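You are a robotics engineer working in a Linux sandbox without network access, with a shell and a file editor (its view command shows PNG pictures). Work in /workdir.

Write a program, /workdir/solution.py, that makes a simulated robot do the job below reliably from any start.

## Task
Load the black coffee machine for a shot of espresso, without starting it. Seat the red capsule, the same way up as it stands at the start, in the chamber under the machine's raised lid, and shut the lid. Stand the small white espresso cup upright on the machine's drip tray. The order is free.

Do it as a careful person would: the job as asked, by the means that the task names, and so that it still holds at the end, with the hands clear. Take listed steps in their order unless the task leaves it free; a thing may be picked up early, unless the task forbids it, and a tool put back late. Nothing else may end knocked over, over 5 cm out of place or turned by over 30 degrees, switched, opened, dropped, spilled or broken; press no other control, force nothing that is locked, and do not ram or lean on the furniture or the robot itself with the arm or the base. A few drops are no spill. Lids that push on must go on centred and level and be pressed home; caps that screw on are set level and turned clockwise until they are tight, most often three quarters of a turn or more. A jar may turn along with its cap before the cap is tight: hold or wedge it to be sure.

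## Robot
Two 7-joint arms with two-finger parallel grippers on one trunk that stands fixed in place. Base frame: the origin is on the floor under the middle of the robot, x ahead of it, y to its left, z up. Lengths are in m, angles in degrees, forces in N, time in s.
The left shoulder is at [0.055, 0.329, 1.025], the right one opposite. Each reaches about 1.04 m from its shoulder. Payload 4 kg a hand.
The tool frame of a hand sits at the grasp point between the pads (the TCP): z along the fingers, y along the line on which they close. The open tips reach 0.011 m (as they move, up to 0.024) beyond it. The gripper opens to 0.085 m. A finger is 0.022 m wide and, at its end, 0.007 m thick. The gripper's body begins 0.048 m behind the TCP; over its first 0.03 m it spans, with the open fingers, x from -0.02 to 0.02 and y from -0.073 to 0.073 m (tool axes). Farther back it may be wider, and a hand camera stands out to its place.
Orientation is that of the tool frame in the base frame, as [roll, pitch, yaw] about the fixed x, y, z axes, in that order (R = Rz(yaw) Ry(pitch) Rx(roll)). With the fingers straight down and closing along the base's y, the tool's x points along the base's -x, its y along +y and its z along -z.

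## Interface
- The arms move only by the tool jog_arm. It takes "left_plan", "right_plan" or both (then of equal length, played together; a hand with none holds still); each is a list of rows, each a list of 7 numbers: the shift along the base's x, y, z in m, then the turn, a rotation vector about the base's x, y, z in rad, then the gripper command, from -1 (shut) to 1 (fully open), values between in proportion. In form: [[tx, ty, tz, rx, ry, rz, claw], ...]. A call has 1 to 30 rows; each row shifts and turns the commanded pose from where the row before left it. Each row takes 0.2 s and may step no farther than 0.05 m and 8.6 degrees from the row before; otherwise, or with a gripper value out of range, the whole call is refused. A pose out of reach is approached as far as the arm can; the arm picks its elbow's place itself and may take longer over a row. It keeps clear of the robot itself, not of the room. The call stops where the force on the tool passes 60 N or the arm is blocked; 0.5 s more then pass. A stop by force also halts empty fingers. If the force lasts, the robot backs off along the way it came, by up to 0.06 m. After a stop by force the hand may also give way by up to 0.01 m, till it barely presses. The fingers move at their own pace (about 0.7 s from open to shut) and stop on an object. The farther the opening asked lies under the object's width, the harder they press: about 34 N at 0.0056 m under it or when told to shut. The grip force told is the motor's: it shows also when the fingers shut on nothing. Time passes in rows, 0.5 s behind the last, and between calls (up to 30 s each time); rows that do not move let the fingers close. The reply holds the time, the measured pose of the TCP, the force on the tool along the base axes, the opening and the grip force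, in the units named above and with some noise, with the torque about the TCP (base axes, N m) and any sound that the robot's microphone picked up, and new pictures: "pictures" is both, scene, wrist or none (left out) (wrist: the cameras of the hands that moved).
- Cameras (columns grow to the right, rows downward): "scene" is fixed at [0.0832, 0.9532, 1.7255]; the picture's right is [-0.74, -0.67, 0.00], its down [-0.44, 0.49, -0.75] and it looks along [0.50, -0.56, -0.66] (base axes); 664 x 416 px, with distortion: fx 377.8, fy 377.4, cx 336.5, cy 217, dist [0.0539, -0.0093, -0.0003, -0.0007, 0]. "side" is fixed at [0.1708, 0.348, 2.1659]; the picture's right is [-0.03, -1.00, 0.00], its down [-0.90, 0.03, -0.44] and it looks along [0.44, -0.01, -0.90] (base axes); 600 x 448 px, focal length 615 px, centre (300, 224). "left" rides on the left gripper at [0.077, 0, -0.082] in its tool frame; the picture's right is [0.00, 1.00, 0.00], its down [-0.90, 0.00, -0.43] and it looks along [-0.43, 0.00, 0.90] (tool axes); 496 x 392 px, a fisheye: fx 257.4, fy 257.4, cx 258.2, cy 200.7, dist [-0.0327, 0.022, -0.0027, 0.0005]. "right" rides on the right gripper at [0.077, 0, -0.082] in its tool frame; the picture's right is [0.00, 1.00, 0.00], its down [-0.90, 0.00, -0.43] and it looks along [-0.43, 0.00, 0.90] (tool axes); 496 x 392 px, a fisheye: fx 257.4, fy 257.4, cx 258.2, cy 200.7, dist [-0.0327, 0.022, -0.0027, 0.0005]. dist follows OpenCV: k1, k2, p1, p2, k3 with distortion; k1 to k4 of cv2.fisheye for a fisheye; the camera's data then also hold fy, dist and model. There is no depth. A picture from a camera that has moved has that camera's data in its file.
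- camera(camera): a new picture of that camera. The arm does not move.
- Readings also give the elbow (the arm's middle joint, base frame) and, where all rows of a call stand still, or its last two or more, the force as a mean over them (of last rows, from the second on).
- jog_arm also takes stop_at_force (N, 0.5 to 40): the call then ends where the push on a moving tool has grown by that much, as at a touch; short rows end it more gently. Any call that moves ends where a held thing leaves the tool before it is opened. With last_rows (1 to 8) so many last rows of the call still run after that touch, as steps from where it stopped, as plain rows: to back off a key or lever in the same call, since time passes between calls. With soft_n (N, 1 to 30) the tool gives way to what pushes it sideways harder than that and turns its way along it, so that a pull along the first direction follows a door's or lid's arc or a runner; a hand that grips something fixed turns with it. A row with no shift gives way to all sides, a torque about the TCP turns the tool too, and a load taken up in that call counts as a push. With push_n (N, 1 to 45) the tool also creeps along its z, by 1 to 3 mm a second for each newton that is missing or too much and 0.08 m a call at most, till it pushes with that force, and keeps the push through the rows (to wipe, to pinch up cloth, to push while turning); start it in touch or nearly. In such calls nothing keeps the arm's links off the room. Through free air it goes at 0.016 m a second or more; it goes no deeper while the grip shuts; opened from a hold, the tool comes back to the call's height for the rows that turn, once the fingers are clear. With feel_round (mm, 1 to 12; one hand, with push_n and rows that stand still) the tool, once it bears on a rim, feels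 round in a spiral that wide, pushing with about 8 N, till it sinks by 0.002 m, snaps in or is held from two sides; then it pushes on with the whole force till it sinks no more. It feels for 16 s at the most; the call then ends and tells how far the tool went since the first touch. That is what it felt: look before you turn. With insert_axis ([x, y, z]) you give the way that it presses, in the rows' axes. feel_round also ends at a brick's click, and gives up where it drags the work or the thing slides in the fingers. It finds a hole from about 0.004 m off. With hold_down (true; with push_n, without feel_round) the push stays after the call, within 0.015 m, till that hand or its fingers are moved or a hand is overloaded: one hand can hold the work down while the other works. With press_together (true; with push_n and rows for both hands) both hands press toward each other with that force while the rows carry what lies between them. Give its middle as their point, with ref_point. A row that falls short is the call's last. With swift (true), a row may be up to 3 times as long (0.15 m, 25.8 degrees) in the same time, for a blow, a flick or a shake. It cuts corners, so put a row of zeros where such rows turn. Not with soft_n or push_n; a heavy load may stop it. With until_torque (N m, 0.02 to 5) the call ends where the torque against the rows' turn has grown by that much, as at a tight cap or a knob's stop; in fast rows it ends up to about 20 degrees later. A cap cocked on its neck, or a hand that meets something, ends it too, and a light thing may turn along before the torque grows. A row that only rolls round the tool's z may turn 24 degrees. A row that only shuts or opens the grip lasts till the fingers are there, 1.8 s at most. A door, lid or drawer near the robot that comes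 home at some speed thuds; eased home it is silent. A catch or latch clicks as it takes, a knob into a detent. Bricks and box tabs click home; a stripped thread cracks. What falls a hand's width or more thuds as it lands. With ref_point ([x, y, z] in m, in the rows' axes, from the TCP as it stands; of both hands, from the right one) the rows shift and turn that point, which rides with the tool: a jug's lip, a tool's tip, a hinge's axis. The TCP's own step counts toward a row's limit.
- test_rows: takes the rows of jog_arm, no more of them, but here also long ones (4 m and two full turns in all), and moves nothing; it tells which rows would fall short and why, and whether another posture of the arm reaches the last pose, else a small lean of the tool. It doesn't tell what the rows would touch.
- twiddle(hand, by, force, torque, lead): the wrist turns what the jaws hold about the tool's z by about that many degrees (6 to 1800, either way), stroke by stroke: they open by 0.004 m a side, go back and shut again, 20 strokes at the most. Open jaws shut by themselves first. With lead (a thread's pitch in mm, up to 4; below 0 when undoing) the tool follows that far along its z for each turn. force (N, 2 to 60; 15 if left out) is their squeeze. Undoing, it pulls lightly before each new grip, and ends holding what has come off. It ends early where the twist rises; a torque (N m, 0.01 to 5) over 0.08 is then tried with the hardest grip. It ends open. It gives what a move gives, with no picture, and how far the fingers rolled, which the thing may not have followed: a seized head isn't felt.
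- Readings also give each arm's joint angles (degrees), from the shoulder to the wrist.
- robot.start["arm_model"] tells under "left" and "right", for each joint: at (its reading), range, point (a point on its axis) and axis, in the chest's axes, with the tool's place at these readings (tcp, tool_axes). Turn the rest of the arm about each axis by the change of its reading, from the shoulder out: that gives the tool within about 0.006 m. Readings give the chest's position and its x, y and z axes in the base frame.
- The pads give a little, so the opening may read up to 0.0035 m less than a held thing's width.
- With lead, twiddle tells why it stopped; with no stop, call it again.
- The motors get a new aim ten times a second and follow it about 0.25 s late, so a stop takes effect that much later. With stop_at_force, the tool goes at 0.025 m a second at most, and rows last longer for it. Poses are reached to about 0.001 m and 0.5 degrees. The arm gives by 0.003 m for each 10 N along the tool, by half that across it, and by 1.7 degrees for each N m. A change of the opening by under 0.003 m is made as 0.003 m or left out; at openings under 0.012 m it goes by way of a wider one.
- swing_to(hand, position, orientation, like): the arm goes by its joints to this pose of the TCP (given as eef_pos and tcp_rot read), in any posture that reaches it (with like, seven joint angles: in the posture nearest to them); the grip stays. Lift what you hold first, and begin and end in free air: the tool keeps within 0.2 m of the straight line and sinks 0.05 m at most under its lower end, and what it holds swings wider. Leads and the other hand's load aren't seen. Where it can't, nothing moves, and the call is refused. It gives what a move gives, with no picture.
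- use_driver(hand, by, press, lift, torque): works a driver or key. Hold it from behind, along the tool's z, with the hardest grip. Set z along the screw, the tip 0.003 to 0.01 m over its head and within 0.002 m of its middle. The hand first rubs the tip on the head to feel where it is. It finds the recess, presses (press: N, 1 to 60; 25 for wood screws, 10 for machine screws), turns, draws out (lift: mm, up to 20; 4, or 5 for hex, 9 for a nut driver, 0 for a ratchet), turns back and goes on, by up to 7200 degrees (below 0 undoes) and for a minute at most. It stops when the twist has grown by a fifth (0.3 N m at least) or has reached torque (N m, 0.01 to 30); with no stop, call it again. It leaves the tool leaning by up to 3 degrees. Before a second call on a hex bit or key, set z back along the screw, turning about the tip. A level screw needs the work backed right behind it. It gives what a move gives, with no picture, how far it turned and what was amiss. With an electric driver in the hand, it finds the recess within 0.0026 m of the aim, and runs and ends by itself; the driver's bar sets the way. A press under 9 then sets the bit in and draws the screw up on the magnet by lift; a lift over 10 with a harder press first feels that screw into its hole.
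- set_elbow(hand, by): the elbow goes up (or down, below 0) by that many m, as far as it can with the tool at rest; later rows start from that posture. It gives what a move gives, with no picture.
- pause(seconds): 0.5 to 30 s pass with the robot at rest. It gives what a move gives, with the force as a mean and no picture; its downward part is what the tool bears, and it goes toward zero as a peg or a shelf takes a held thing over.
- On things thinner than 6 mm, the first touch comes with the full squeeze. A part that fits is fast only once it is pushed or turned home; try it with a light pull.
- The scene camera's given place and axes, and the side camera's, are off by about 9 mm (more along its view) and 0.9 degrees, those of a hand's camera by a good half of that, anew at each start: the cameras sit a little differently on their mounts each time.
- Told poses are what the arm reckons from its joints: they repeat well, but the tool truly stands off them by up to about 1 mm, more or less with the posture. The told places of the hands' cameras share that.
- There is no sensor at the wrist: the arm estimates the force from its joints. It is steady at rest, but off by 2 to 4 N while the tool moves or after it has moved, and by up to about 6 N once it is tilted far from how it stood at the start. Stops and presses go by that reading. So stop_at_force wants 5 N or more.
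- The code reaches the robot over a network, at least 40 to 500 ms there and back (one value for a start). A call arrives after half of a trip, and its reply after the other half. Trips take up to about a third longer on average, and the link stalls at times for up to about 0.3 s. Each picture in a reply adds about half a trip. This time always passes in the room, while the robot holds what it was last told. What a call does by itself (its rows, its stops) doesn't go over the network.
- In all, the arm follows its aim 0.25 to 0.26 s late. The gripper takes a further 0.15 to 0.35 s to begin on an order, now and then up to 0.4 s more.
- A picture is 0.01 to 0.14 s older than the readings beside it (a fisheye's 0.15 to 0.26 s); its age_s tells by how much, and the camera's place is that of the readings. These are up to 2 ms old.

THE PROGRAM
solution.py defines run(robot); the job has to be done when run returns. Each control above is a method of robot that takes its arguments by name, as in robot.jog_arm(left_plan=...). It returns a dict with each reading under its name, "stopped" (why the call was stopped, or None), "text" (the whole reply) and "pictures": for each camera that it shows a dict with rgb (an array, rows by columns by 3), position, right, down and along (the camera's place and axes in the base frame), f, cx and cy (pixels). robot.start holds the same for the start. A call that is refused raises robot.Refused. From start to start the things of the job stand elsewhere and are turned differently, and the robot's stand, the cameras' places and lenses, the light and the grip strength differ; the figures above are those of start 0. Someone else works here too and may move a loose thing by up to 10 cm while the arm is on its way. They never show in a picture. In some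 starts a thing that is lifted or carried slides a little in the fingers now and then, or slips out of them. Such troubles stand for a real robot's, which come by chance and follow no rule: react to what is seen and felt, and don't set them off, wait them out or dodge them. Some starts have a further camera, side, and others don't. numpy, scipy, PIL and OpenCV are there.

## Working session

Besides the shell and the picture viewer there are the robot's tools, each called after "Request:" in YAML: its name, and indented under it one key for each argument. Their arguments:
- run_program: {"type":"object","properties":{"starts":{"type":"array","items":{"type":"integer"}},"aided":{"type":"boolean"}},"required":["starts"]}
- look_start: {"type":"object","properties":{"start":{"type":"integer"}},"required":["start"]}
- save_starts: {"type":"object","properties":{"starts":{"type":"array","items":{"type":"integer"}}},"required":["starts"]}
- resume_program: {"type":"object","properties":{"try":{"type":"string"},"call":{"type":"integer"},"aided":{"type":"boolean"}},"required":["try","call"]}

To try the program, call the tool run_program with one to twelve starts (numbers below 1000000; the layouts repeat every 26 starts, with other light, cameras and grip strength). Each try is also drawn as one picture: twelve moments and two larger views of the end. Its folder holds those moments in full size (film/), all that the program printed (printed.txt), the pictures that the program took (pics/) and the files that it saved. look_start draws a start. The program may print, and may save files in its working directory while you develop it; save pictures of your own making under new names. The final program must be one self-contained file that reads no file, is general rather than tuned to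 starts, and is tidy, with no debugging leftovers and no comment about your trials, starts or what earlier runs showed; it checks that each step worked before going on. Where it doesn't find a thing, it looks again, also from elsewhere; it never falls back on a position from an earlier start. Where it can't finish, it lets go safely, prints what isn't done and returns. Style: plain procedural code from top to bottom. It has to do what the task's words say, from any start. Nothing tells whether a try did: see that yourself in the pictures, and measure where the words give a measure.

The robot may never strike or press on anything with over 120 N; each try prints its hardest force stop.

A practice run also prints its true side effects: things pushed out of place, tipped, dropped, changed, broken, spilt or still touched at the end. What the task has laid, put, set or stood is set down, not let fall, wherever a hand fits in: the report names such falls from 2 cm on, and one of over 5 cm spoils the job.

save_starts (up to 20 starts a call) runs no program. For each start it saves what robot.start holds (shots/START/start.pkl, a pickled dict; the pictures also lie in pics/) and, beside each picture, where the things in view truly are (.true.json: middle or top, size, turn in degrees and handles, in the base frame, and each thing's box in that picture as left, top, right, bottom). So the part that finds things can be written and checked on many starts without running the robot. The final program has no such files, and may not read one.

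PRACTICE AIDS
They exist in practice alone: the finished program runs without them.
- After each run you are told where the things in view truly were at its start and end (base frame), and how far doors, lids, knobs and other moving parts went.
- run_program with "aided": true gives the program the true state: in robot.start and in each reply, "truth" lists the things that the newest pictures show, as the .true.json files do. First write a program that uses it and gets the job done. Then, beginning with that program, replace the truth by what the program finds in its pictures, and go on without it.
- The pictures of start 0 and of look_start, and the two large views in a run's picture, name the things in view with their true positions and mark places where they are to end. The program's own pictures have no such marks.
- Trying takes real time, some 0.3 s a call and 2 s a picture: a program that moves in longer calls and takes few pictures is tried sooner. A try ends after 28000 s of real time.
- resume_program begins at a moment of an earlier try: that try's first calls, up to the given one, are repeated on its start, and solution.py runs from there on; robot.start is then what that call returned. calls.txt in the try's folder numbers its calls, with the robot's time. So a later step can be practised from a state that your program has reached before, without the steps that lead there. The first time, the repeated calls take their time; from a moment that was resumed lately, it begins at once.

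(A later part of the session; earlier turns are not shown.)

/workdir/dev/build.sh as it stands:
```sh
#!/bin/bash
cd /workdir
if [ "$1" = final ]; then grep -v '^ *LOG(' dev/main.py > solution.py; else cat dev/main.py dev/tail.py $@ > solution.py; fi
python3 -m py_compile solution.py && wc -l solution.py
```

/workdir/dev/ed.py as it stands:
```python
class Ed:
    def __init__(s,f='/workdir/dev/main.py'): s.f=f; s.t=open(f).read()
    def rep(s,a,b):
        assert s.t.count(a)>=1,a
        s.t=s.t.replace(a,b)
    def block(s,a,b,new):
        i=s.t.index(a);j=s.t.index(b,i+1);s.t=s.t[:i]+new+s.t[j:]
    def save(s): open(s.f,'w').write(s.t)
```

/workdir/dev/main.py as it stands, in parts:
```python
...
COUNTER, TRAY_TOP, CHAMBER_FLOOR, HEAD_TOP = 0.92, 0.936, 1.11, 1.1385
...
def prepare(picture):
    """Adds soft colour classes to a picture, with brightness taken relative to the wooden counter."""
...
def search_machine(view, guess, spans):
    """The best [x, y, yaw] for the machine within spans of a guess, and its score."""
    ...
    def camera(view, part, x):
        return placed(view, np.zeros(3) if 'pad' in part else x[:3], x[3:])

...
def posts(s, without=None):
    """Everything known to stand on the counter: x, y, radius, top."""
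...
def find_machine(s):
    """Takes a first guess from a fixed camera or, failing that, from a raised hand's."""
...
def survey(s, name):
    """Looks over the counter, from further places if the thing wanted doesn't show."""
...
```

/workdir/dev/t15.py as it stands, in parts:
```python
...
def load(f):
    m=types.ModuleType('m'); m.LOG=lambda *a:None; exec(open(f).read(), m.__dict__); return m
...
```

View /workdir/runs/029_start214/film.png

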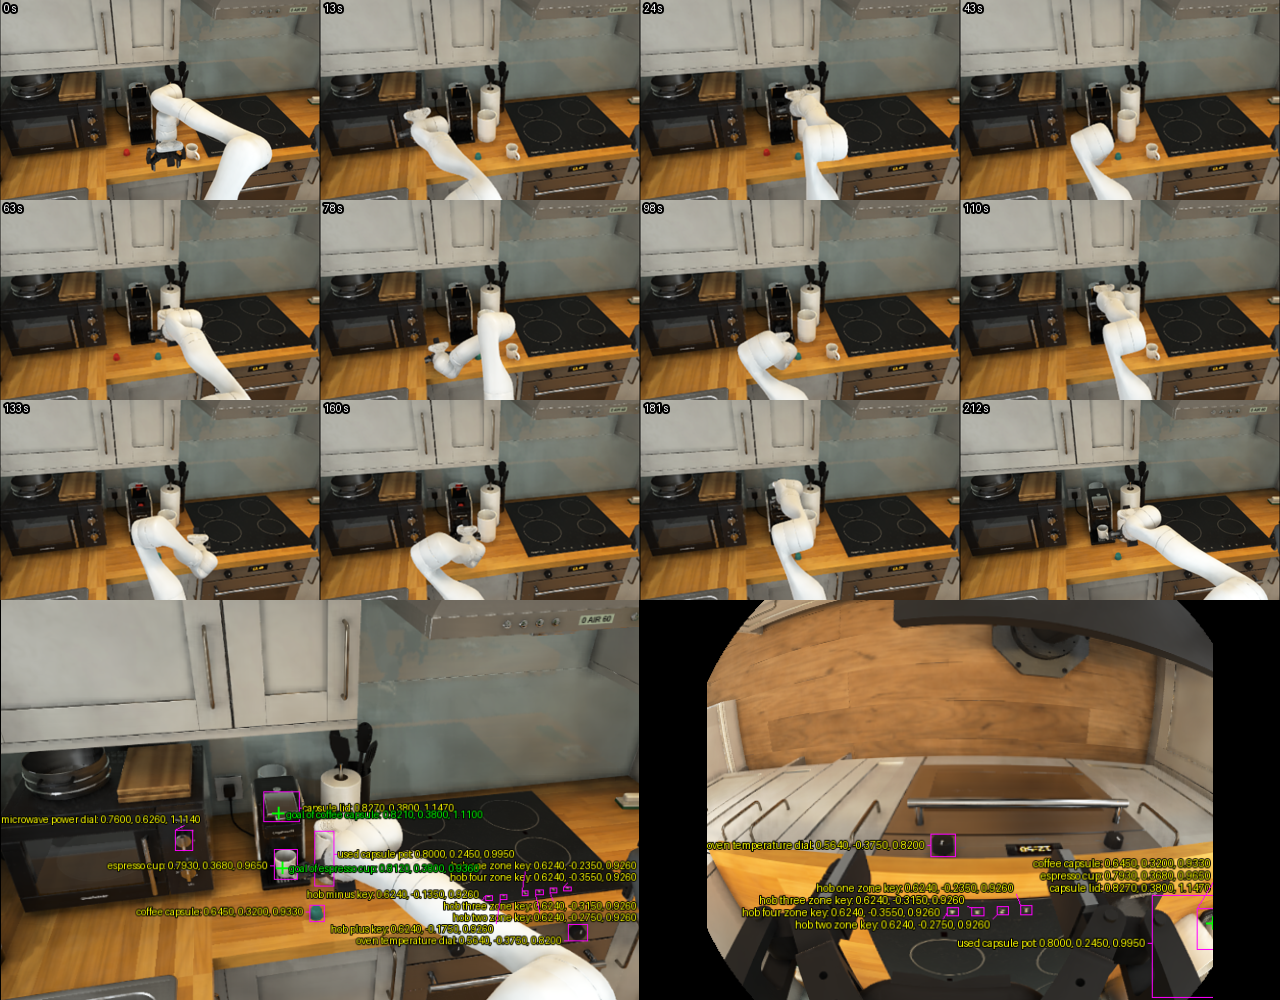

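```bash
cd /workdir; ls runs/029_start214 runs/029_start214/pics | head -30; ls runs/029_start214/pics | wc -l; cat runs/029_start214/calls.txt | awk '{printf "%s:%s:%s ", $1,$2,substr($4,1,4)}'
```

```text
runs/029_start214:
calls.txt
film
film.png
pics
printed.txt
solution.py

runs/029_start214/pics:
000_left.json
000_left.png
000_right.json
000_right.png
000_scene.json
000_scene.png
000_side.json
000_side.png
001_scene.json
001_scene.png
006_left.json
006_left.png
007_side.json
007_side.png
012_left.json
012_left.png
014_left.json
014_left.png
017_left.json
017_left.png
019_left.json
60
1:0.2:came 2:7.5:jog_ 3:8.9:jog_ 4:12.0:jog_ 5:12.3:came 6:12.9:came 7:15.7:jog_ 8:18.0:jog_ 9:18.3:came 10:20.9:jog_ 11:21.2:came 12:23.9:jog_ 13:24.2:came 14:27.4:jog_ 15:27.8:came 16:28.7:test 17:30.5:jog_ 18:30.9:test 19:34.5:jog_ 20:34.9:came 21:38.1:jog_ 22:38.5:came 23:40.7:jog_ 24:43.3:jog_ 25:44.5:jog_ 26:46.9:jog_ 27:50.4:jog_ 28:50.7:came 29:51.7:test 30:53.7:jog_ 31:54.0:test 32:57.5:jog_ 33:57.8:came 34:59.8:jog_ 35:63.2:jog_ 36:63.6:came 37:64.6:test 38:66.6:jog_ 39:66.9:test 40:71.5:jog_ 41:71.8:came 42:75.0:jog_ 43:75.4:came 44:77.8:jog_ 45:79.6:jog_ 46:84.2:jog_ 47:86.6:jog_ 48:89.6:jog_ 49:90.0:came 50:90.9:test 51:92.8:jog_ 52:93.2:test 53:97.6:jog_ 54:98.0:came 55:101.2:jog_ 56:101.5:came 57:103.7:jog_ 58:105.5:jog_ 59:110.0:jog_ 60:110.3:came 61:112.6:jog_ 62:112.9:came 63:117.1:jog_ 64:119.0:jog_ 65:122.4:jog_ 66:122.7:came 67:125.0:jog_ 68:128.1:jog_ 69:128.5:came 70:129.3:test 71:132.8:jog_ 72:133.1:came 73:136.5:jog_ 74:136.8:came 75:139.8:jog_ 76:141.6:jog_ 77:145.6:jog_ 78:146.0:came 79:151.6:jog_ 80:154.4:jog_ 81:156.3:jog_ 82:159.3:jog_ 83:159.7:came 84:162.5:jog_ 85:166.4:jog_ 86:168.8:jog_ 87:174.9:jog_ 88:176.7:jog_ 89:177.7:jog_ 90:180.8:jog_ 91:182.5:jog_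 92:184.1:jog_ 93:185.8:jog_ 94:187.4:jog_ 95:189.0:jog_ 96:190.6:jog_ 97:192.3:jog_ 98:193.9:jog_ 99:195.6:jog_ 100:199.0:jog_ 101:200.1:jog_ 102:203.1:jog_ 103:206.1:jog_ 104:208.5:jog_ 105:211.2:jog_ 106:211.5:came 
```

```bash
cd /workdir; ls runs/029_start214/pics/*.png | xargs -n1 basename | tr '\n' ' '; python3 - <<'EOF'
import cv2, glob, numpy as np
fs=sorted(glob.glob('/workdir/runs/029_start214/pics/*.png'))[4:]
ims=[]
for f in fs[:20]:
    im=cv2.resize(cv2.imread(f),(330,260)); cv2.putText(im,f.split('/')[-1][:-4],(4,16),0,.55,(0,255,0),2); ims.append(im)
cv2.imwrite('/workdir/dev/z.png',np.vstack([np.hstack(ims[i:i+5]) for i in range(0,20,5)]))
EOF
```

```text
000_left.png 000_right.png 000_scene.png 000_side.png 001_scene.png 006_left.png 007_side.png 012_left.png 014_left.png 017_left.png 019_left.png 025_left.png 028_left.png 036_left.png 042_left.png 046_left.png 052_left.png 054_left.png 063_left.png 069_left.png 071_left.png 077_left.png 079_left.png 084_left.png 088_left.png 092_left.png 094_left.png 099_left.png 105_left.png 133_left.png 
```

View /workdir/dev/z.png

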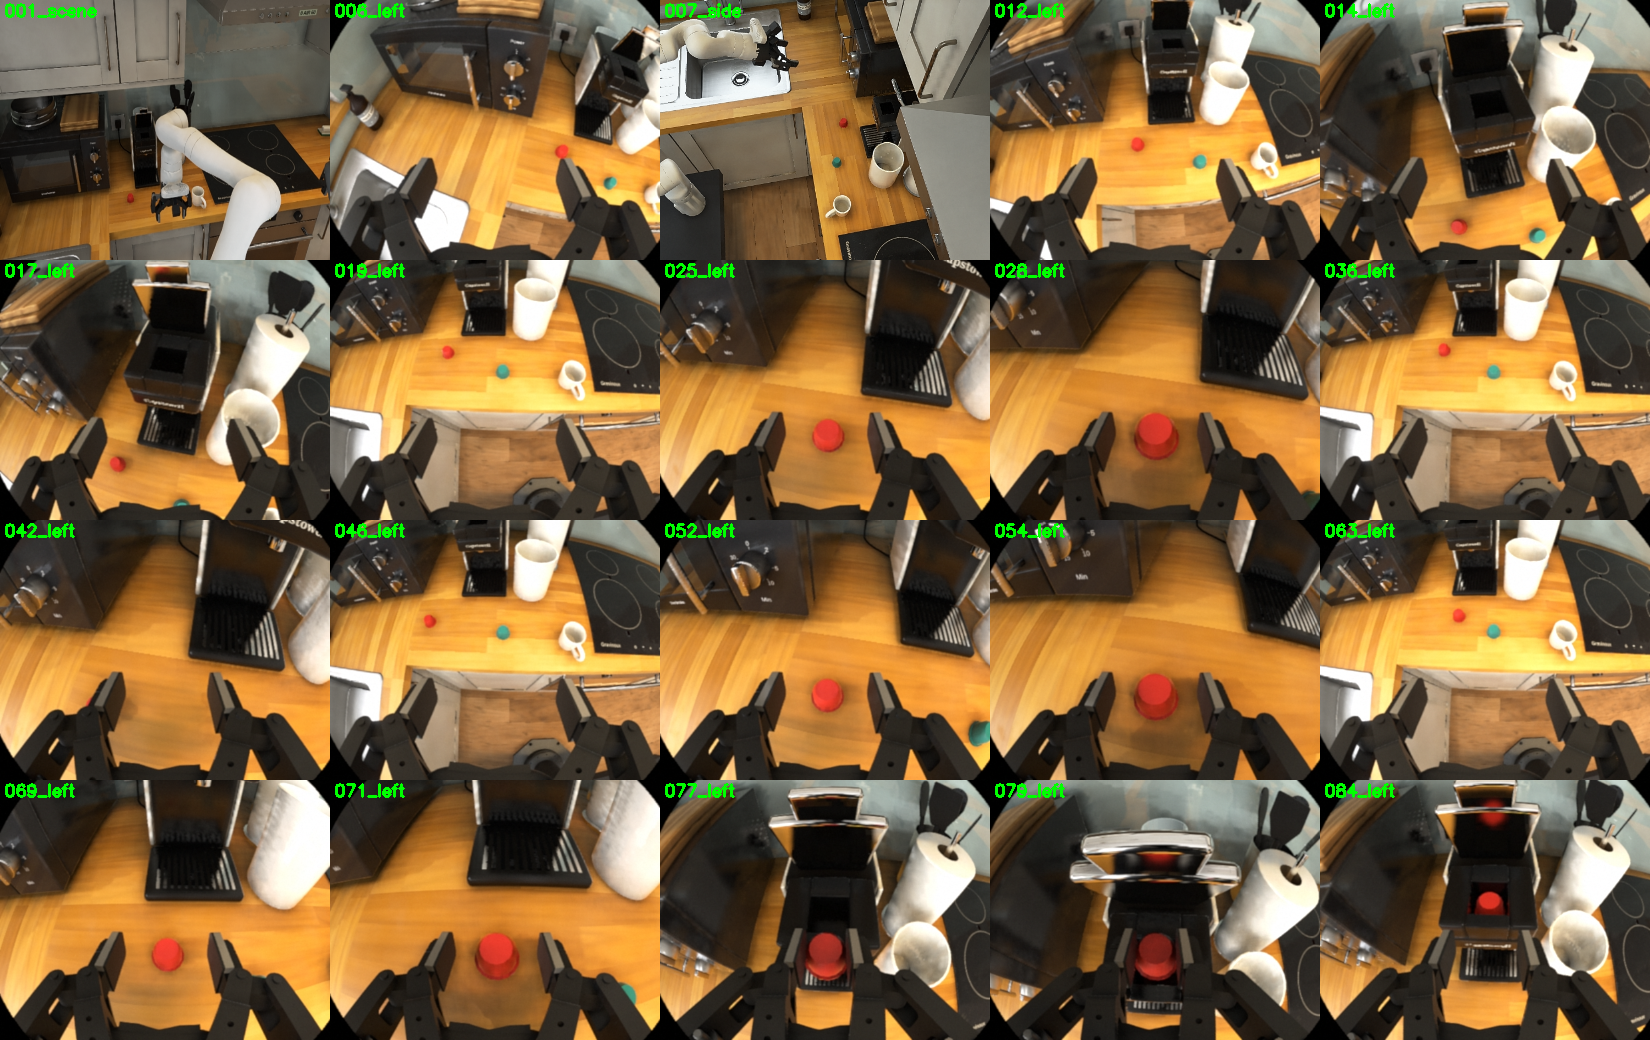

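Request:
save_starts:
  starts: [500,501,502,503,504,505,506,507,508,509,510,511,512,513,514,515,516,517,518,519]

```text
shots/500: start.pkl, pics/000_scene.true.json, pics/000_right.true.json, pics/000_left.true.json, pics/000_side.true.json
shots/501: start.pkl, pics/000_scene.true.json, pics/000_right.true.json, pics/000_left.true.json, pics/000_side.true.json
shots/502: start.pkl, pics/000_scene.true.json, pics/000_right.true.json, pics/000_left.true.json, pics/000_side.true.json
shots/503: start.pkl, pics/000_scene.true.json, pics/000_right.true.json, pics/000_left.true.json, pics/000_side.true.json
shots/504: start.pkl, pics/000_scene.true.json, pics/000_right.true.json, pics/000_left.true.json, pics/000_side.true.json
shots/505: start.pkl, pics/000_scene.true.json, pics/000_right.true.json, pics/000_left.true.json, pics/000_side.true.json
shots/506: start.pkl, pics/000_scene.true.json, pics/000_right.true.json, pics/000_left.true.json, pics/000_side.true.json
shots/507: start.pkl, pics/000_scene.true.json, pics/000_right.true.json, pics/000_left.true.json, pics/000_side.true.json
shots/508: start.pkl, pics/000_scene.true.json, pics/000_right.true.json, pics/000_left.true.json, pics/000_side.true.json
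shots/509: start.pkl, pics/000_scene.true.json, pics/000_right.true.json, pics/000_left.true.json, pics/000_side.true.json
shots/510: start.pkl, pics/000_scene.true.json, pics/000_right.true.json, pics/000_left.true.json, pics/000_side.true.json
shots/511: start.pkl, pics/000_scene.true.json, pics/000_right.true.json, pics/000_left.true.json, pics/000_side.true.json
shots/512: start.pkl, pics/000_scene.true.json, pics/000_right.true.json, pics/000_left.true.json, pics/000_side.true.json
shots/513: start.pkl, pics/000_scene.true.json, pics/000_right.true.json, pics/000_left.true.json, pics/000_side.true.json
shots/514: start.pkl, pics/000_scene.true.json, pics/000_right.true.json, pics/000_left.true.json, pics/000_side.true.json
shots/515: start.pkl, pics/000_scene.true.json, pics/000_right.true.json, pics/000_left.true.json, pics/000_side.true.json
shots/516: start.pkl, pics/000_scene.true.json, pics/000_right.true.json, pics/000_left.true.json, pics/000_side.true.json
shots/517: start.pkl, pics/000_scene.true.json, pics/000_right.true.json, pics/000_left.true.json, pics/000_side.true.json
shots/518: start.pkl, pics/000_scene.true.json, pics/000_right.true.json, pics/000_left.true.json, pics/000_side.true.json
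shots/519: start.pkl, pics/000_scene.true.json, pics/000_right.true.json, pics/000_left.true.json, pics/000_side.true.json
```

Request:
save_starts:
  starts: [520,521,522,523,524,525,526,527,528,529,530,531,532,533,534,535,536,537,538,539]

```text
shots/520: start.pkl, pics/000_scene.true.json, pics/000_right.true.json, pics/000_left.true.json, pics/000_side.true.json
shots/521: start.pkl, pics/000_scene.true.json, pics/000_right.true.json, pics/000_left.true.json, pics/000_side.true.json
shots/522: start.pkl, pics/000_scene.true.json, pics/000_right.true.json, pics/000_left.true.json, pics/000_side.true.json
shots/523: start.pkl, pics/000_scene.true.json, pics/000_right.true.json, pics/000_left.true.json, pics/000_side.true.json
shots/524: start.pkl, pics/000_scene.true.json, pics/000_right.true.json, pics/000_left.true.json, pics/000_side.true.json
shots/525: start.pkl, pics/000_scene.true.json, pics/000_right.true.json, pics/000_left.true.json, pics/000_side.true.json
shots/526: start.pkl, pics/000_scene.true.json, pics/000_right.true.json, pics/000_left.true.json, pics/000_side.true.json
shots/527: start.pkl, pics/000_scene.true.json, pics/000_right.true.json, pics/000_left.true.json, pics/000_side.true.json
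shots/528: start.pkl, pics/000_scene.true.json, pics/000_right.true.json, pics/000_left.true.json, pics/000_side.true.json
shots/529: start.pkl, pics/000_scene.true.json, pics/000_right.true.json, pics/000_left.true.json, pics/000_side.true.json
shots/530: start.pkl, pics/000_scene.true.json, pics/000_right.true.json, pics/000_left.true.json, pics/000_side.true.json
shots/531: start.pkl, pics/000_scene.true.json, pics/000_right.true.json, pics/000_left.true.json, pics/000_side.true.json
shots/532: start.pkl, pics/000_scene.true.json, pics/000_right.true.json, pics/000_left.true.json, pics/000_side.true.json
shots/533: start.pkl, pics/000_scene.true.json, pics/000_right.true.json, pics/000_left.true.json, pics/000_side.true.json
shots/534: start.pkl, pics/000_scene.true.json, pics/000_right.true.json, pics/000_left.true.json, pics/000_side.true.json
shots/535: start.pkl, pics/000_scene.true.json, pics/000_right.true.json, pics/000_left.true.json, pics/000_side.true.json
shots/536: start.pkl, pics/000_scene.true.json, pics/000_right.true.json, pics/000_left.true.json, pics/000_side.true.json
shots/537: start.pkl, pics/000_scene.true.json, pics/000_right.true.json, pics/000_left.true.json, pics/000_side.true.json
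shots/538: start.pkl, pics/000_scene.true.json, pics/000_right.true.json, pics/000_left.true.json, pics/000_side.true.json
shots/539: start.pkl, pics/000_scene.true.json, pics/000_right.true.json, pics/000_left.true.json, pics/000_side.true.json
```

Request:
save_starts:
  starts: [540,541,542,543,544,545,546,547,548,549,550,551,552,553,554,555,556,557,558,214]

```text
shots/540: start.pkl, pics/000_scene.true.json, pics/000_right.true.json, pics/000_left.true.json, pics/000_side.true.json
shots/541: start.pkl, pics/000_scene.true.json, pics/000_right.true.json, pics/000_left.true.json, pics/000_side.true.json
shots/542: start.pkl, pics/000_scene.true.json, pics/000_right.true.json, pics/000_left.true.json, pics/000_side.true.json
shots/543: start.pkl, pics/000_scene.true.json, pics/000_right.true.json, pics/000_left.true.json, pics/000_side.true.json
shots/544: start.pkl, pics/000_scene.true.json, pics/000_right.true.json, pics/000_left.true.json, pics/000_side.true.json
shots/545: start.pkl, pics/000_scene.true.json, pics/000_right.true.json, pics/000_left.true.json, pics/000_side.true.json
shots/546: start.pkl, pics/000_scene.true.json, pics/000_right.true.json, pics/000_left.true.json, pics/000_side.true.json
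shots/547: start.pkl, pics/000_scene.true.json, pics/000_right.true.json, pics/000_left.true.json, pics/000_side.true.json
shots/548: start.pkl, pics/000_scene.true.json, pics/000_right.true.json, pics/000_left.true.json, pics/000_side.true.json
shots/549: start.pkl, pics/000_scene.true.json, pics/000_right.true.json, pics/000_left.true.json, pics/000_side.true.json
shots/550: start.pkl, pics/000_scene.true.json, pics/000_right.true.json, pics/000_left.true.json, pics/000_side.true.json
shots/551: start.pkl, pics/000_scene.true.json, pics/000_right.true.json, pics/000_left.true.json, pics/000_side.true.json
shots/552: start.pkl, pics/000_scene.true.json, pics/000_right.true.json, pics/000_left.true.json, pics/000_side.true.json
shots/553: start.pkl, pics/000_scene.true.json, pics/000_right.true.json, pics/000_left.true.json, pics/000_side.true.json
shots/554: start.pkl, pics/000_scene.true.json, pics/000_right.true.json, pics/000_left.true.json, pics/000_side.true.json
shots/555: start.pkl, pics/000_scene.true.json, pics/000_right.true.json, pics/000_left.true.json, pics/000_side.true.json
shots/556: start.pkl, pics/000_scene.true.json, pics/000_right.true.json, pics/000_left.true.json, pics/000_side.true.json
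shots/557: start.pkl, pics/000_scene.true.json, pics/000_right.true.json, pics/000_left.true.json, pics/000_side.true.json
shots/558: start.pkl, pics/000_scene.true.json, pics/000_right.true.json, pics/000_left.true.json, pics/000_side.true.json
shots/214: start.pkl, pics/000_scene.true.json, pics/000_right.true.json, pics/000_left.true.json, pics/000_side.true.json
```

```bash
cd /workdir; ls shots | wc -l; ls shots/214 shots/214/pics; head -c 900 shots/214/pics/000_scene.true.json; nproc
```

```text
100
shots/214:
pics
start.pkl

shots/214/pics:
000_left.json
000_left.png
000_left.true.json
000_right.json
000_right.png
000_right.true.json
000_scene.json
000_scene.png
000_scene.true.json
000_side.json
000_side.png
000_side.true.json
{"time_s": 0.0, "things": [{"name": "coffee capsule", "centre": [0.703, 0.474, 0.933], "size": [0.036, 0.036, 0.026], "yaw": -95.0, "tilt": 0, "foot_top_z": [0.92, 0.946], "box": [256, 309, 270, 325]}, {"name": "capsule chamber", "top": [0.821, 0.38, 1.11], "size": [0.04, 0.04], "yaw": 0.0}, {"name": "capsule lid", "centre": [0.857, 0.38, 1.195], "handles": [[0.827, 0.38, 1.252]], "moves": "turns", "axis": [0.0, 1.0, 0.0], "pivot": [0.882, 0.38, 1.146], "now": 62.0, "shut_open": [0.0, 80.0], "box": [272, 172, 306, 205]}, {"name": "espresso cup", "centre": [0.612, 0.144, 0.949], "size": [0.097, 0.058, 0.058], "yaw": -159.0, "tilt": 0, "foot_top_z": [0.92, 0.978], "handles": [[0.573, 0.13, 0.953]], "box": [386, 298, 416, 334]}, {"name": "coffee machine drip tray", "top": [0.812, 0.38, 0.936], "size": [0.09, 0.09], "yaw": 0.0}, {"name": "hob four zone key", "centre": [0.624, -0.355, 0.926],2
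```

```bash
cd /workdir/dev; cat > t16.py <<'EOF'
import pickle, numpy as np, glob, types, json, sys, os
from multiprocessing import Pool
m=types.ModuleType('m'); m.LOG=lambda *a:None; exec(open('main.py').read(), m.__dict__)
def truth(d):
    for f in glob.glob(d+'/pics/*.true.json'):
        for t in json.load(open(f))['things']:
            if t['name']=='capsule chamber': return np.array([*t['top'][:2],t['yaw']])
def one(d):
    st=pickle.load(open(d+'/start.pkl','rb')); T=truth(d); out=[]
    for cam in ('scene','side'):
        if cam not in st['pictures']: out.append(None); continue
        v=m.prepare(st['pictures'][cam]); g,sc=m.search_machine(v,[0.72,0,0],[0.42,0.9,80])
        out.append((g,sc,m.search_machine(v,T,[.03,.03,8])[1]))
    return int(d.split('/')[-1]),T,out
if __name__=='__main__':
    R=sorted(Pool(2).map(one,glob.glob('../shots/*')),key=lambda r:r[0]); pickle.dump(R,open('guesses.pkl','wb'))
    for k,cam in enumerate(('scene','side')):
        good=[];
        for n,T,o in R:
            if o[k] is None: continue
            g,sc,ts=o[k]; e=np.linalg.norm(g[:2]-T[:2]); a=abs(g[2]-T[2])
            if e>.09 or a>16 or sc<.12: print(cam,n,n%26,'err',round(e,3),round(a),'score',round(sc,2),'true score',round(ts,2),np.round(g,2),T)
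            else: good.append((sc,e,a))
        good=np.array(good); print(cam,len(good),'scores',np.percentile(good[:,0],[0,5,25,50]).round(2),'err',np.percentile(good[:,1],[50,95,100]).round(3),'ang',good[:,2].max().round())
EOF
time OMP_NUM_THREADS=1 python3 t16.py
```

```text
scene 36 10 err 0.291 7 score 0.59 true score 0.51 [0.86 0.57 7.05] [0.821 0.28  0.   ]
scene 214 6 err 0.262 10 score 0.6 true score 0.3 [0.82 0.64 9.69] [0.821 0.38  0.   ]
scene 524 4 err 0.254 3 score 0.58 true score 0.02 [0.87 0.58 3.28] [0.821 0.33  0.   ]
scene 550 4 err 0.25 14 score 0.7 true score 0.56 [ 0.82  0.58 14.25] [0.821 0.33  0.   ]
scene 96 scores [0.33 0.49 0.7  0.78] err [0.019 0.044 0.072] ang 3.0
side 26 0 err 0.006 13 score 0.06 true score 0.27 [ 0.82  0.43 13.44] [0.821 0.43  0.   ]
side 27 1 err 0.429 11 score 0.42 true score 0.18 [  0.45  -0.62 -55.94] [  0.849  -0.453 -45.   ]
side 32 6 err 0.266 16 score 0.2 true score 0.15 [ 0.84  0.65 15.79] [0.821 0.38  0.   ]
side 503 9 err 0.282 0 score 0.12 true score 0.0 [0.85 0.66 0.12] [0.821 0.38  0.   ]
side 519 25 err 0.254 15 score 0.27 true score 0.24 [ 0.83  0.53 14.7 ] [0.821 0.28  0.   ]
side 526 6 err 0.412 44 score 0.18 true score 0.14 [  0.66  -0.   -43.61] [0.821 0.38  0.   ]
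side 532 12 err 0.267 34 score 0.11 true score 0.24 [ 0.85  0.55 34.1 ] [0.821 0.28  0.   ]
side 537 17 err 0.012 14 score 0.09 true score 0.09 [  0.81   0.39 -13.92] [0.821 0.38  0.   ]
side 542 22 err 0.259 11 score 0.18 true score 0.02 [ 0.83  0.54 11.09] [0.821 0.28  0.   ]
side 546 0 err 0.41 9 score 0.27 true score 0.14 [ 0.67  0.05 -8.58] [0.821 0.43  0.   ]
side 552 6 err 0.242 72 score 0.34 true score 0.55 [ 0.86  0.62 72.02] [0.821 0.38  0.   ]
side 558 12 err 0.25 1 score 0.16 true score 0.09 [0.85 0.53 0.94] [0.821 0.28  0.   ]
side 88 scores [0.18 0.32 0.68 0.7 ] err [0.011 0.021 0.027] ang 9.0
real	1m46.972s
user	3m13.735s
sys	0m5.929s
```

```bash
cd /workdir/dev; grep -l "pictures'\].pop\|del robot.start\|'scene'" x*.py; PYTHONPATH=. python3 - <<'EOF'
from ed import Ed
e=Ed()
e.rep('''def search_machine(view, guess, spans):
    """The best [x, y, yaw] for the machine within spans of a guess, and its score."""
''','''def search_machine(view, guess, spans, ruled_out=()):
    """The best [x, y, yaw] for the machine within spans of a guess, and its score."""
''')
e.rep('''        near_best = np.linalg.norm(''','''        for place in ruled_out:
            score[:, np.linalg.norm(spots[:, :2] - place[:2], axis=1) < 0.1] *= 0.1
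        near_best = np.linalg.norm(''')
e.rep('''    if score < 0.1:
        return False
    jobs = []''','''    if score < 0.1:
        s['ruled_out'].append(guess)
        return False
    jobs = []''')
e.rep('''[0.72, 0, 0], [0.42, 0.9, 80])''','''[0.72, 0, 0], [0.42, 0.9, 80], s['ruled_out'])''')
e.rep('''             failed=[], neighbours=[], cup=None''','''             ruled_out=[], failed=[], neighbours=[], cup=None''')
e.rep('''    posts = []
    for kind, size, step in''','''    found = []
    for kind, size, step in''')
e.rep('''            posts.append((*spots[score.argmax(), :2], max(size[:2]) + 0.002, COUNTER + size[2]))
    return posts''','''            found.append((*spots[score.argmax(), :2], max(size[:2]) + 0.002, COUNTER + size[2]))
    return found''')
e.save()
EOF
cat > x6.py <<'EOF'


def run(robot):
    """Finds the machine without the side camera."""
    robot.start['pictures'].pop('side', None)
    s = dict(robot=robot, reading=robot.start, hand=None, opening=0.085, click=False, lost=False, neighbours=[], cup=None, capsule=None, failed=[], ruled_out=[],
             azimuth={hand: 180 * np.sign(arm['at'][6] * arm['axis'][6][2]) for hand, arm in robot.start['arm_model'].items()})
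    print(find_machine(s), s['machine'].round(3), s['ruled_out'], survey(s, 'capsule'), s['capsule'])
EOF
cd /workdir; bash dev/build.sh dev/x6.py
```

```text
x3.py
x5.py
1106 solution.py
```

Request:
run_program:
  starts: [36,524,550]
  aided: true

```text
start 36: the program ran to its end; ended at 31 s after 17 calls; force stops 0; side effects: none; picture: runs/033_start36/film.png
truly, at the start (base frame, m): coffee capsule middle [0.595, 0.429, 0.933], turned 99.0 degrees; capsule chamber top [0.821, 0.28, 1.11], turned 0.0 degrees; capsule lid middle [0.857, 0.28, 1.195], turned to 62.0 degrees (shut 0.0, open 80.0); espresso cup middle [0.68, 0.325, 0.949], turned 168.0 degrees; coffee machine drip tray top [0.812, 0.28, 0.936], turned 0.0 degrees; tap spout middle [0.279, 0.917, 1.192], turned to 0.0 degrees (shut 0.0, open 60.0); hob one zone key middle [0.624, -0.335, 0.926], slid to -0.0 (shut 0.0, open 0.002); hob two zone key middle [0.624, -0.375, 0.926], slid to -0.0 (shut 0.0, open 0.002); hob plus key middle [0.624, -0.275, 0.926], slid to -0.0 (shut 0.0, open 0.002); hob three zone key middle [0.624, -0.415, 0.926], slid to -0.0 (shut 0.0, open 0.002); hob minus key middle [0.624, -0.235, 0.926], slid to -0.0 (shut 0.0, open 0.002); hob four zone key middle [0.624, -0.455, 0.926], slid to -0.0 (shut 0.0, open 0.002); hob power key middle [0.624, -0.195, 0.926], slid to -0.0 (shut 0.0, open 0.002); hot tap middle [0.216, 0.995, 0.993], turned to 0.0 degrees (shut 0.0, open 85.0); oven temperature dial middle [0.564, -0.475, 0.82], turned to 0.0 degrees (shut 0.0, open 260.0); cold tap middle [0.343, 0.995, 0.993], turned to 0.0 degrees (shut 0.0, open 85.0)
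truly, at the end (base frame, m): coffee capsule middle [0.595, 0.429, 0.933], turned 99.0 degrees; capsule chamber top [0.821, 0.28, 1.11], turned 0.0 degrees; capsule lid middle [0.857, 0.28, 1.195], turned to 62.0 degrees (shut 0.0, open 80.0); espresso cup middle [0.68, 0.325, 0.949], turned 168.0 degrees; coffee machine drip tray top [0.812, 0.28, 0.936], turned 0.0 degrees; hob one zone key middle [0.624, -0.335, 0.926], slid to -0.0 (shut 0.0, open 0.002); hob two zone key middle [0.624, -0.375, 0.926], slid to -0.0 (shut 0.0, open 0.002); hob plus key middle [0.624, -0.275, 0.926], slid to -0.0 (shut 0.0, open 0.002); hob three zone key middle [0.624, -0.415, 0.926], slid to -0.0 (shut 0.0, open 0.002); coffee capsule middle [0.645, 0.22, 0.933], turned 0.0 degrees; hob minus key middle [0.624, -0.235, 0.926], slid to -0.0 (shut 0.0, open 0.002); hob four zone key middle [0.624, -0.455, 0.926], slid to -0.0 (shut 0.0, open 0.002); hob power key middle [0.624, -0.195, 0.926], slid to -0.0 (shut 0.0, open 0.002); oven temperature dial middle [0.564, -0.475, 0.82], turned to 0.0 degrees (shut 0.0, open 260.0); used capsule pot middle [0.8, 0.145, 0.995], turned 0.0 degrees; oven mode dial middle [0.564, -0.135, 0.82], turned to 0.0 degrees (shut 0.0, open 270.0)
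truly, parts that move: capsule lid turns from 0 (shut) to 80 (open) degrees: 62 at the start, 62 to 62 on the way, 62 at the end; tap spout turns from 0 (shut) to 60 (open) degrees: 0 at the start, 0 to 0 on the way, 0 at the end; hob one zone key slides from 0 (shut) to 2 (open) mm: -0 at the start, -0 to -0 on the way, -0 at the end; hob two zone key slides from 0 (shut) to 2 (open) mm: -0 at the start, -0 to -0 on the way, -0 at the end; hob plus key slides from 0 (shut) to 2 (open) mm: -0 at the start, -0 to -0 on the way, -0 at the end; hob three zone key slides from 0 (shut) to 2 (open) mm: -0 at the start, -0 to -0 on the way, -0 at the end; hob minus key slides from 0 (shut) to 2 (open) mm: -0 at the start, -0 to -0 on the way, -0 at the end; hob four zone key slides from 0 (shut) to 2 (open) mm: -0 at the start, -0 to -0 on the way, -0 at the end
True [0.821 0.282 0.264] [] True {'place': array([-0.2249355 ,  0.14855109,  0.92      ]), 'lean': 0, 'azimuth': 0}

start 524: the program ran to its end; ended at 37 s after 17 calls; force stops 0; side effects: none; picture: runs/033_start524/film.png
truly, at the start (base frame, m): coffee capsule middle [0.568, 0.402, 0.933], turned -13.0 degrees; capsule chamber top [0.821, 0.33, 1.11], turned 0.0 degrees; capsule lid middle [0.857, 0.33, 1.195], turned to 62.0 degrees (shut 0.0, open 80.0); espresso cup middle [0.603, 0.156, 0.949], turned -28.0 degrees; coffee machine drip tray top [0.812, 0.33, 0.936], turned 0.0 degrees; hob two zone key middle [0.624, -0.325, 0.926], slid to -0.0 (shut 0.0, open 0.002); hob three zone key middle [0.624, -0.365, 0.926], slid to -0.0 (shut 0.0, open 0.002); hob one zone key middle [0.624, -0.285, 0.926], slid to -0.0 (shut 0.0, open 0.002); hob four zone key middle [0.624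, -0.405, 0.926], slid to -0.0 (shut 0.0, open 0.002); hob plus key middle [0.624, -0.225, 0.926], slid to -0.0 (shut 0.0, open 0.002); coffee capsule middle [0.645, 0.27, 0.933], turned 0.0 degrees; hob minus key middle [0.624, -0.185, 0.926], slid to -0.0 (shut 0.0, open 0.002); oven temperature dial middle [0.564, -0.425, 0.82], turned to 0.0 degrees (shut 0.0, open 260.0); hob power key middle [0.624, -0.145, 0.926], slid to -0.0 (shut 0.0, open 0.002); oven mode dial middle [0.564, -0.085, 0.82], turned to 0.0 degrees (shut 0.0, open 270.0)
truly, at the end (base frame, m): coffee capsule middle [0.568, 0.402, 0.933], turned -13.0 degrees; capsule chamber top [0.821, 0.33, 1.11], turned 0.0 degrees; capsule lid middle [0.857, 0.33, 1.195], turned to 62.0 degrees (shut 0.0, open 80.0); espresso cup middle [0.603, 0.156, 0.949], turned -28.0 degrees; coffee machine drip tray top [0.812, 0.33, 0.936], turned 0.0 degrees; hob two zone key middle [0.624, -0.325, 0.926], slid to -0.0 (shut 0.0, open 0.002); hob three zone key middle [0.624, -0.365, 0.926], slid to -0.0 (shut 0.0, open 0.002); hob one zone key middle [0.624, -0.285, 0.926], slid to -0.0 (shut 0.0, open 0.002); hob four zone key middle [0.624, -0.405, 0.926], slid to -0.0 (shut 0.0, open 0.002); coffee capsule middle [0.645, 0.27, 0.933], turned 0.0 degrees; hob plus key middle [0.624, -0.225, 0.926], slid to -0.0 (shut 0.0, open 0.002); hob minus key middle [0.624, -0.185, 0.926], slid to -0.0 (shut 0.0, open 0.002); oven temperature dial middle [0.564, -0.425, 0.82], turned to 0.0 degrees (shut 0.0, open 260.0); hob power key middle [0.624, -0.145, 0.926], slid to -0.0 (shut 0.0, open 0.002); used capsule pot middle [0.8, 0.195, 0.995], turned 0.0 degrees; microwave power dial middle [0.76, 0.576, 1.114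], turned to 180.0 degrees (shut 0.0, open 180.0)
truly, parts that move: capsule lid turns from 0 (shut) to 80 (open) degrees: 62 at the start, 62 to 62 on the way, 62 at the end; hob two zone key slides from 0 (shut) to 2 (open) mm: -0 at the start, -0 to -0 on the way, -0 at the end; hob three zone key slides from 0 (shut) to 2 (open) mm: -0 at the start, -0 to -0 on the way, -0 at the end; hob one zone key slides from 0 (shut) to 2 (open) mm: -0 at the start, -0 to -0 on the way, -0 at the end; hob four zone key slides from 0 (shut) to 2 (open) mm: -0 at the start, -0 to -0 on the way, -0 at the end; hob plus key slides from 0 (shut) to 2 (open) mm: -0 at the start, -0 to -0 on the way, -0 at the end; hob minus key slides from 0 (shut) to 2 (open) mm: -0 at the start, -0 to -0 on the way, -0 at the end; oven temperature dial turns from 0 (shut) to 260 (open) degrees: 0 at the start, 0 to 0 on the way, 0 at the end
True [0.821 0.329 0.038] [] True {'place': array([-0.25240043,  0.07195316,  0.92      ]), 'lean': 0, 'azimuth': 0}

start 550: the program ran to its end; ended at 30 s after 17 calls; force stops 0; side effects: none; picture: runs/033_start550/film.png
truly, at the start (base frame, m): coffee capsule middle [0.568, 0.402, 0.933], turned -13.0 degrees; capsule chamber top [0.821, 0.33, 1.11], turned 0.0 degrees; capsule lid middle [0.857, 0.33, 1.195], turned to 62.0 degrees (shut 0.0, open 80.0); espresso cup middle [0.603, 0.156, 0.949], turned -28.0 degrees; coffee machine drip tray top [0.812, 0.33, 0.936], turned 0.0 degrees; hob two zone key middle [0.624, -0.325, 0.926], slid to -0.0 (shut 0.0, open 0.002); hob three zone key middle [0.624, -0.365, 0.926], slid to -0.0 (shut 0.0, open 0.002); hob one zone key middle [0.624, -0.285, 0.926], slid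 to -0.0 (shut 0.0, open 0.002); hob four zone key middle [0.624, -0.405, 0.926], slid to -0.0 (shut 0.0, open 0.002); hob plus key middle [0.624, -0.225, 0.926], slid to -0.0 (shut 0.0, open 0.002); coffee capsule middle [0.645, 0.27, 0.933], turned 0.0 degrees; hob minus key middle [0.624, -0.185, 0.926], slid to -0.0 (shut 0.0, open 0.002); oven temperature dial middle [0.564, -0.425, 0.82], turned to 0.0 degrees (shut 0.0, open 260.0); hob power key middle [0.624, -0.145, 0.926], slid to -0.0 (shut 0.0, open 0.002); oven mode dial middle [0.564, -0.085, 0.82], turned to 0.0 degrees (shut 0.0, open 270.0)
truly, at the end (base frame, m): coffee capsule middle [0.568, 0.402, 0.933], turned -13.0 degrees; capsule chamber top [0.821, 0.33, 1.11], turned 0.0 degrees; capsule lid middle [0.857, 0.33, 1.195], turned to 62.0 degrees (shut 0.0, open 80.0); espresso cup middle [0.603, 0.156, 0.949], turned -28.0 degrees; coffee machine drip tray top [0.812, 0.33, 0.936], turned 0.0 degrees; hob two zone key middle [0.624, -0.325, 0.926], slid to -0.0 (shut 0.0, open 0.002); hob three zone key middle [0.624, -0.365, 0.926], slid to -0.0 (shut 0.0, open 0.002); hob one zone key middle [0.624, -0.285, 0.926], slid to -0.0 (shut 0.0, open 0.002); hob four zone key middle [0.624, -0.405, 0.926], slid to -0.0 (shut 0.0, open 0.002); coffee capsule middle [0.645, 0.27, 0.933], turned 0.0 degrees; hob plus key middle [0.624, -0.225, 0.926], slid to -0.0 (shut 0.0, open 0.002); hob minus key middle [0.624, -0.185, 0.926], slid to -0.0 (shut 0.0, open 0.002); oven temperature dial middle [0.564, -0.425, 0.82], turned to 0.0 degrees (shut 0.0, open 260.0); hob power key middle [0.624, -0.145, 0.926], slid to -0.0 (shut 0.0, open 0.002); used capsule pot middle [0.8, 0.195, 0.995], turned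 0.0 degrees; microwave power dial middle [0.76, 0.576, 1.114], turned to 180.0 degrees (shut 0.0, open 180.0)
truly, parts that move: capsule lid turns from 0 (shut) to 80 (open) degrees: 62 at the start, 62 to 62 on the way, 62 at the end; hob two zone key slides from 0 (shut) to 2 (open) mm: -0 at the start, -0 to -0 on the way, -0 at the end; hob three zone key slides from 0 (shut) to 2 (open) mm: -0 at the start, -0 to -0 on the way, -0 at the end; hob one zone key slides from 0 (shut) to 2 (open) mm: -0 at the start, -0 to -0 on the way, -0 at the end; hob four zone key slides from 0 (shut) to 2 (open) mm: -0 at the start, -0 to -0 on the way, -0 at the end; hob plus key slides from 0 (shut) to 2 (open) mm: -0 at the start, -0 to -0 on the way, -0 at the end; hob minus key slides from 0 (shut) to 2 (open) mm: -0 at the start, -0 to -0 on the way, -0 at the end; oven temperature dial turns from 0 (shut) to 260 (open) degrees: 0 at the start, 0 to 0 on the way, 0 at the end
True [ 0.821  0.329 -0.049] [] True {'place': array([-0.25180626,  0.0708144 ,  0.92      ]), 'lean': 0, 'azimuth': 0}
```

```bash
cd /workdir; for r in $(ls runs | tail -3); do echo $r; grep '^guess\|^confirm\|^machine\|move' runs/$r/log.txt | cut -c1-150; done
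```

```text
033_start36
guess scene [0.8612,0.5684,7.2342] 0.589
  move True [-0.647,0.155,1.21,4.178,-0.1] err [0.2,-0.2,0.9,-0.0,-0.0]  [-110,9,-56,69,8,104,45] (1.4 0.5 0.5) 0.0852 8.6 
  move True [-0.3,0.0,1.22,4.178,55.0] err [0.2,-1.0,-0.2,0.2,-0.1]  [-108,-1,-73,99,-37,34,44] (-0.7 1.2 1.6) 0.0852 12.0 
confirm [0.8413,0.6228,7.328] 0.2639
machine [0.8715,0.6246,0.294,0.0037,0.0007,0.0013,-0.0008,-0.001,-0.0063] 47 4
  move True [0.564,0.53,1.21,-44.759,54.901] err [-0.3,0.6,0.2,-0.2,0.0]  [-80,40,-69,65,-13,75,71] (-0.1 2.2 4.4) 0.0852 15.0 
  move True [0.38,0.3,1.25,0.0,55.0] err [-1.0,-0.1,-0.6,-0.3,0.2]  [-83,-46,-13,114,-61,87,61] (-0.6 2.1 2.0) 0.0852 19.2 
guess left [0.8359,0.2759,-1.5201] 0.4056
  move True [-0.457,0.012,1.21,-1.075,55.2] err [-0.0,0.5,-0.1,0.3,0.0]  [-85,-47,-14,121,-63,86,69] (-1.4 1.5 0.8) 0.0852 21.5 
  move True [-0.3,0.0,1.22,-1.075,55.0] err [1.1,-0.7,0.7,-0.0,-0.2]  [-101,-43,-46,107,-77,74,60] (0.0 1.2 1.7) 0.0852 23.5 
confirm [0.8264,0.2825,5.003] 0.5555
machine [0.8236,0.2807,0.0177,0.0039,0.0003,0.0012,-0.0039,-0.0018,-0.0059] 92 4
  move True [-0.115,0.034,1.19,-16.636,60.0] err [-0.2,1.1,0.0,-0.2,-0.1]  [-139,-38,-87,91,-96,72,79] (-1.1 1.1 2.8) 0.0852 25.6 
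machine [0.8212,0.2829,0.3548,0.0038,0.0002,0.0019,-0.0072,-0.0064,-0.007] 190 8
  move True [-0.119,-0.017,1.19,8.282,60.0] err [-0.4,-0.6,0.1,0.0,0.3]  [-116,-52,-70,93,-85,53,41] (-0.8 1.9 0.9) 0.0852 27.9 
machine [0.8212,0.2821,0.264,0.0043,-0.0001,0.0013,-0.0076,-0.0057,-0.0066] 280 12
  move True [-0.36,-0.06,1.21,-1.706,45.0] err [0.1,0.2,-0.2,0.2,0.1]  [-85,-45,-39,104,-60,78,42] (-1.8 1.5 1.4) 0.0852 30.8 
033_start524
guess scene [0.8724,0.5787,3.3073] 0.5839
  move True [-0.512,-0.214,1.21,6.179,-0.1] err [-0.2,0.0,0.4,0.0,-0.2]  [-126,-5,-115,73,-4,104,0] (1.6 0.8 0.7) 0.0853 9.2 
  move True [-0.3,0.0,1.22,6.179,55.0] err [-0.3,0.5,-0.5,-0.1,0.1]  [-103,12,-79,95,-9,29,25] (0.1 0.8 0.1) 0.0853 12.5 
confirm [0.8283,0.6718,2.6768] 0.2969
machine [0.8425,0.6767,0.9909,0.0038,-0.0047,-0.0033,0.0005,0.0015,0.0023] 55 4
  move True [0.573,0.562,1.21,-44.773,55.101] err [0.3,-0.2,0.5,-0.0,0.2]  [-79,50,-83,57,3,78,62] (1.8 1.1 1.9) 0.0853 16.3 
  move True [0.38,0.3,1.25,0.0,55.0] err [0.2,-0.1,0.2,0.3,-0.1]  [-85,-47,-13,113,-61,88,61] (0.6 1.2 1.9) 0.0853 21.6 
guess left [0.8155,0.3359,1.7325] 0.7
  move True [-0.436,-0.023,1.21,-0.52,54.903] err [0.5,-0.4,0.3,-0.3,0.2]  [-86,-49,-14,121,-63,85,65] (1.0 1.0 0.9) 0.0853 24.6 
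  move True [-0.3,0.0,1.22,-0.52,55.0] err [-0.4,0.6,0.4,-0.0,-0.2]  [-101,-41,-42,110,-74,73,62] (1.2 1.2 2.5) 0.0853 26.6 
confirm [0.8168,0.3351,1.5045] 0.7
machine [0.8228,0.3301,0.3138,0.004,-0.0043,-0.0037,0.0006,0.003,0.0012] 94 4
  move True [-0.116,0.031,1.19,-15.076,60.0] err [0.4,0.7,0.3,0.3,0.1]  [-145,-35,-92,91,-94,70,81] (0.6 0.7 1.9) 0.0853 29.6 
machine [0.8211,0.3298,-0.004,0.0042,-0.0051,-0.0033,-0.0031,0.0027,0.0026] 188 8
  move True [-0.118,-0.021,1.19,10.054,60.0] err [0.6,-0.4,-0.6,-0.2,-0.1]  [-120,-48,-74,94,-85,50,45] (2.4 0.5 0.6) 0.0853 32.2 
machine [0.8212,0.3293,0.0379,0.0041,-0.0052,-0.0035,-0.0028,0.0034,0.0032] 282 12
  move True [-0.36,-0.06,1.21,0.021,45.0] err [0.0,0.1,-0.4,-0.0,0.0]  [-87,-41,-38,105,-58,76,47] (2.5 1.3 1.7) 0.0853 35.9 
033_start550
guess scene [0.8221,0.5798,14.2359] 0.6993
  move True [-0.495,-0.127,1.21,1.766,-0.1] err [0.1,0.1,-0.6,-0.1,-0.0]  [-124,-5,-113,73,-4,104,-5] (-0.9 1.0 0.3) 0.0851 8.3 
  move True [-0.3,0.0,1.22,1.766,55.0] err [-0.3,-0.3,0.7,-0.1,0.1]  [-127,17,-120,105,32,30,-21] (0.2 0.6 1.4) 0.0851 11.2 
confirm [0.8304,0.6898,3.9636] 0.3322
machine [0.8396,0.6919,1.1226,0.0062,-0.0004,-0.0026,-0.0023,0.0019,-0.0013] 54 4
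  move True [0.531,0.506,1.21,-44.773,55.1] err [0.1,0.4,-0.3,0.1,-0.1]  [-85,60,-113,74,29,74,39] (1.7 -1.5 2.2) 0.0851 14.7 
  move True [0.38,0.3,1.25,0.0,55.0] err [0.1,0.0,0.0,-0.1,0.0]  [-153,34,-174,114,26,49,-28] (2.0 1.7 2.2) 0.0851 17.4 
guess left [0.817,0.337,1.4051] 0.7
  move True [-0.438,-0.026,1.21,-0.334,55.0] err [-0.7,-0.3,0.9,-0.1,-0.1]  [-148,34,-173,121,35,46,-39] (2.5 0.1 1.0) 0.0851 20.0 
  move True [-0.3,0.0,1.22,-0.334,55.0] err [-0.0,0.3,-0.6,0.3,0.2]  [-134,17,-146,110,33,32,-29] (1.1 0.1 2.2) 0.0851 21.9 
confirm [0.8206,0.3376,0.8602] 0.7
machine [0.8198,0.3305,0.1464,0.0057,0.0003,-0.0029,0.0008,0.0041,-0.0026] 97 4
  move True [-0.116,0.031,1.19,-14.988,60.0] err [0.4,0.5,-0.1,-0.0,0.0]  [-61,27,-70,91,18,19,8] (1.2 0.2 1.7) 0.0851 24.7 
machine [0.8208,0.33,-0.0546,0.0053,0.0007,-0.003,0.0029,0.0058,-0.0022] 197 8
  move True [-0.118,-0.021,1.19,10.086,60.0] err [-0.2,-0.4,0.4,-0.0,0.1]  [11,11,2,95,50,21,-58] (2.2 2.3 1.9) 0.0851 27.2 
machine [0.8206,0.3295,-0.0491,0.0053,0.0005,-0.003,0.0026,0.0071,-0.0022] 296 12
  move True [-0.36,-0.06,1.21,0.066,45.0] err [-1.0,0.9,-0.5,0.2,-0.1]  [12,-17,-3,106,14,47,-22] (2.6 0.4 2.4) 0.0851 30.2 
```

```bash
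cd /workdir; python3 - <<'EOF'
import glob,re,numpy as np,collections
A=collections.defaultdict(list); C=[]
for f in sorted(glob.glob('runs/*/log.txt')):
    if int(f.split('/')[1][:3])<12: continue
    for l in open(f):
        if l.startswith('machine '):
            w=l.split(); 
            if len(w)==4: A[int(w[3])].append((int(w[2]),f.split('/')[1]))
        if l.startswith('confirm '): C.append((float(l.split()[-1]),f.split('/')[1]))
for k,v in A.items(): print(k,len(v),sorted(v)[:9],np.median([a for a,_ in v]))
print(sorted(C)[:12])
EOF
```

```text
4 63 [(47, '033_start36'), (54, '033_start550'), (55, '033_start524'), (89, '022_start114'), (89, '023_start114'), (92, '033_start36'), (93, '015_start3'), (93, '020_start2'), (93, '022_start107')] 99.0
8 60 [(186, '022_start114'), (187, '022_start107'), (187, '023_start114'), (188, '020_start2'), (188, '033_start524'), (190, '033_start36'), (192, '017_start9'), (192, '021_start123'), (193, '015_start3')] 198.0
12 60 [(267, '022_start108'), (276, '022_start110'), (280, '033_start36'), (281, '022_start114'), (281, '023_start114'), (282, '033_start524'), (283, '020_start2'), (284, '022_start107'), (287, '017_start9')] 291.5
[(0.2639, '033_start36'), (0.2969, '033_start524'), (0.3322, '033_start550'), (0.5288, '023_start114'), (0.5413, '022_start114'), (0.5555, '033_start36'), (0.6751, '021_start127'), (0.6805, '027_start4'), (0.6995, '023_start141'), (0.7, '015_start3'), (0.7, '015_start6'), (0.7, '015_start9')]
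```

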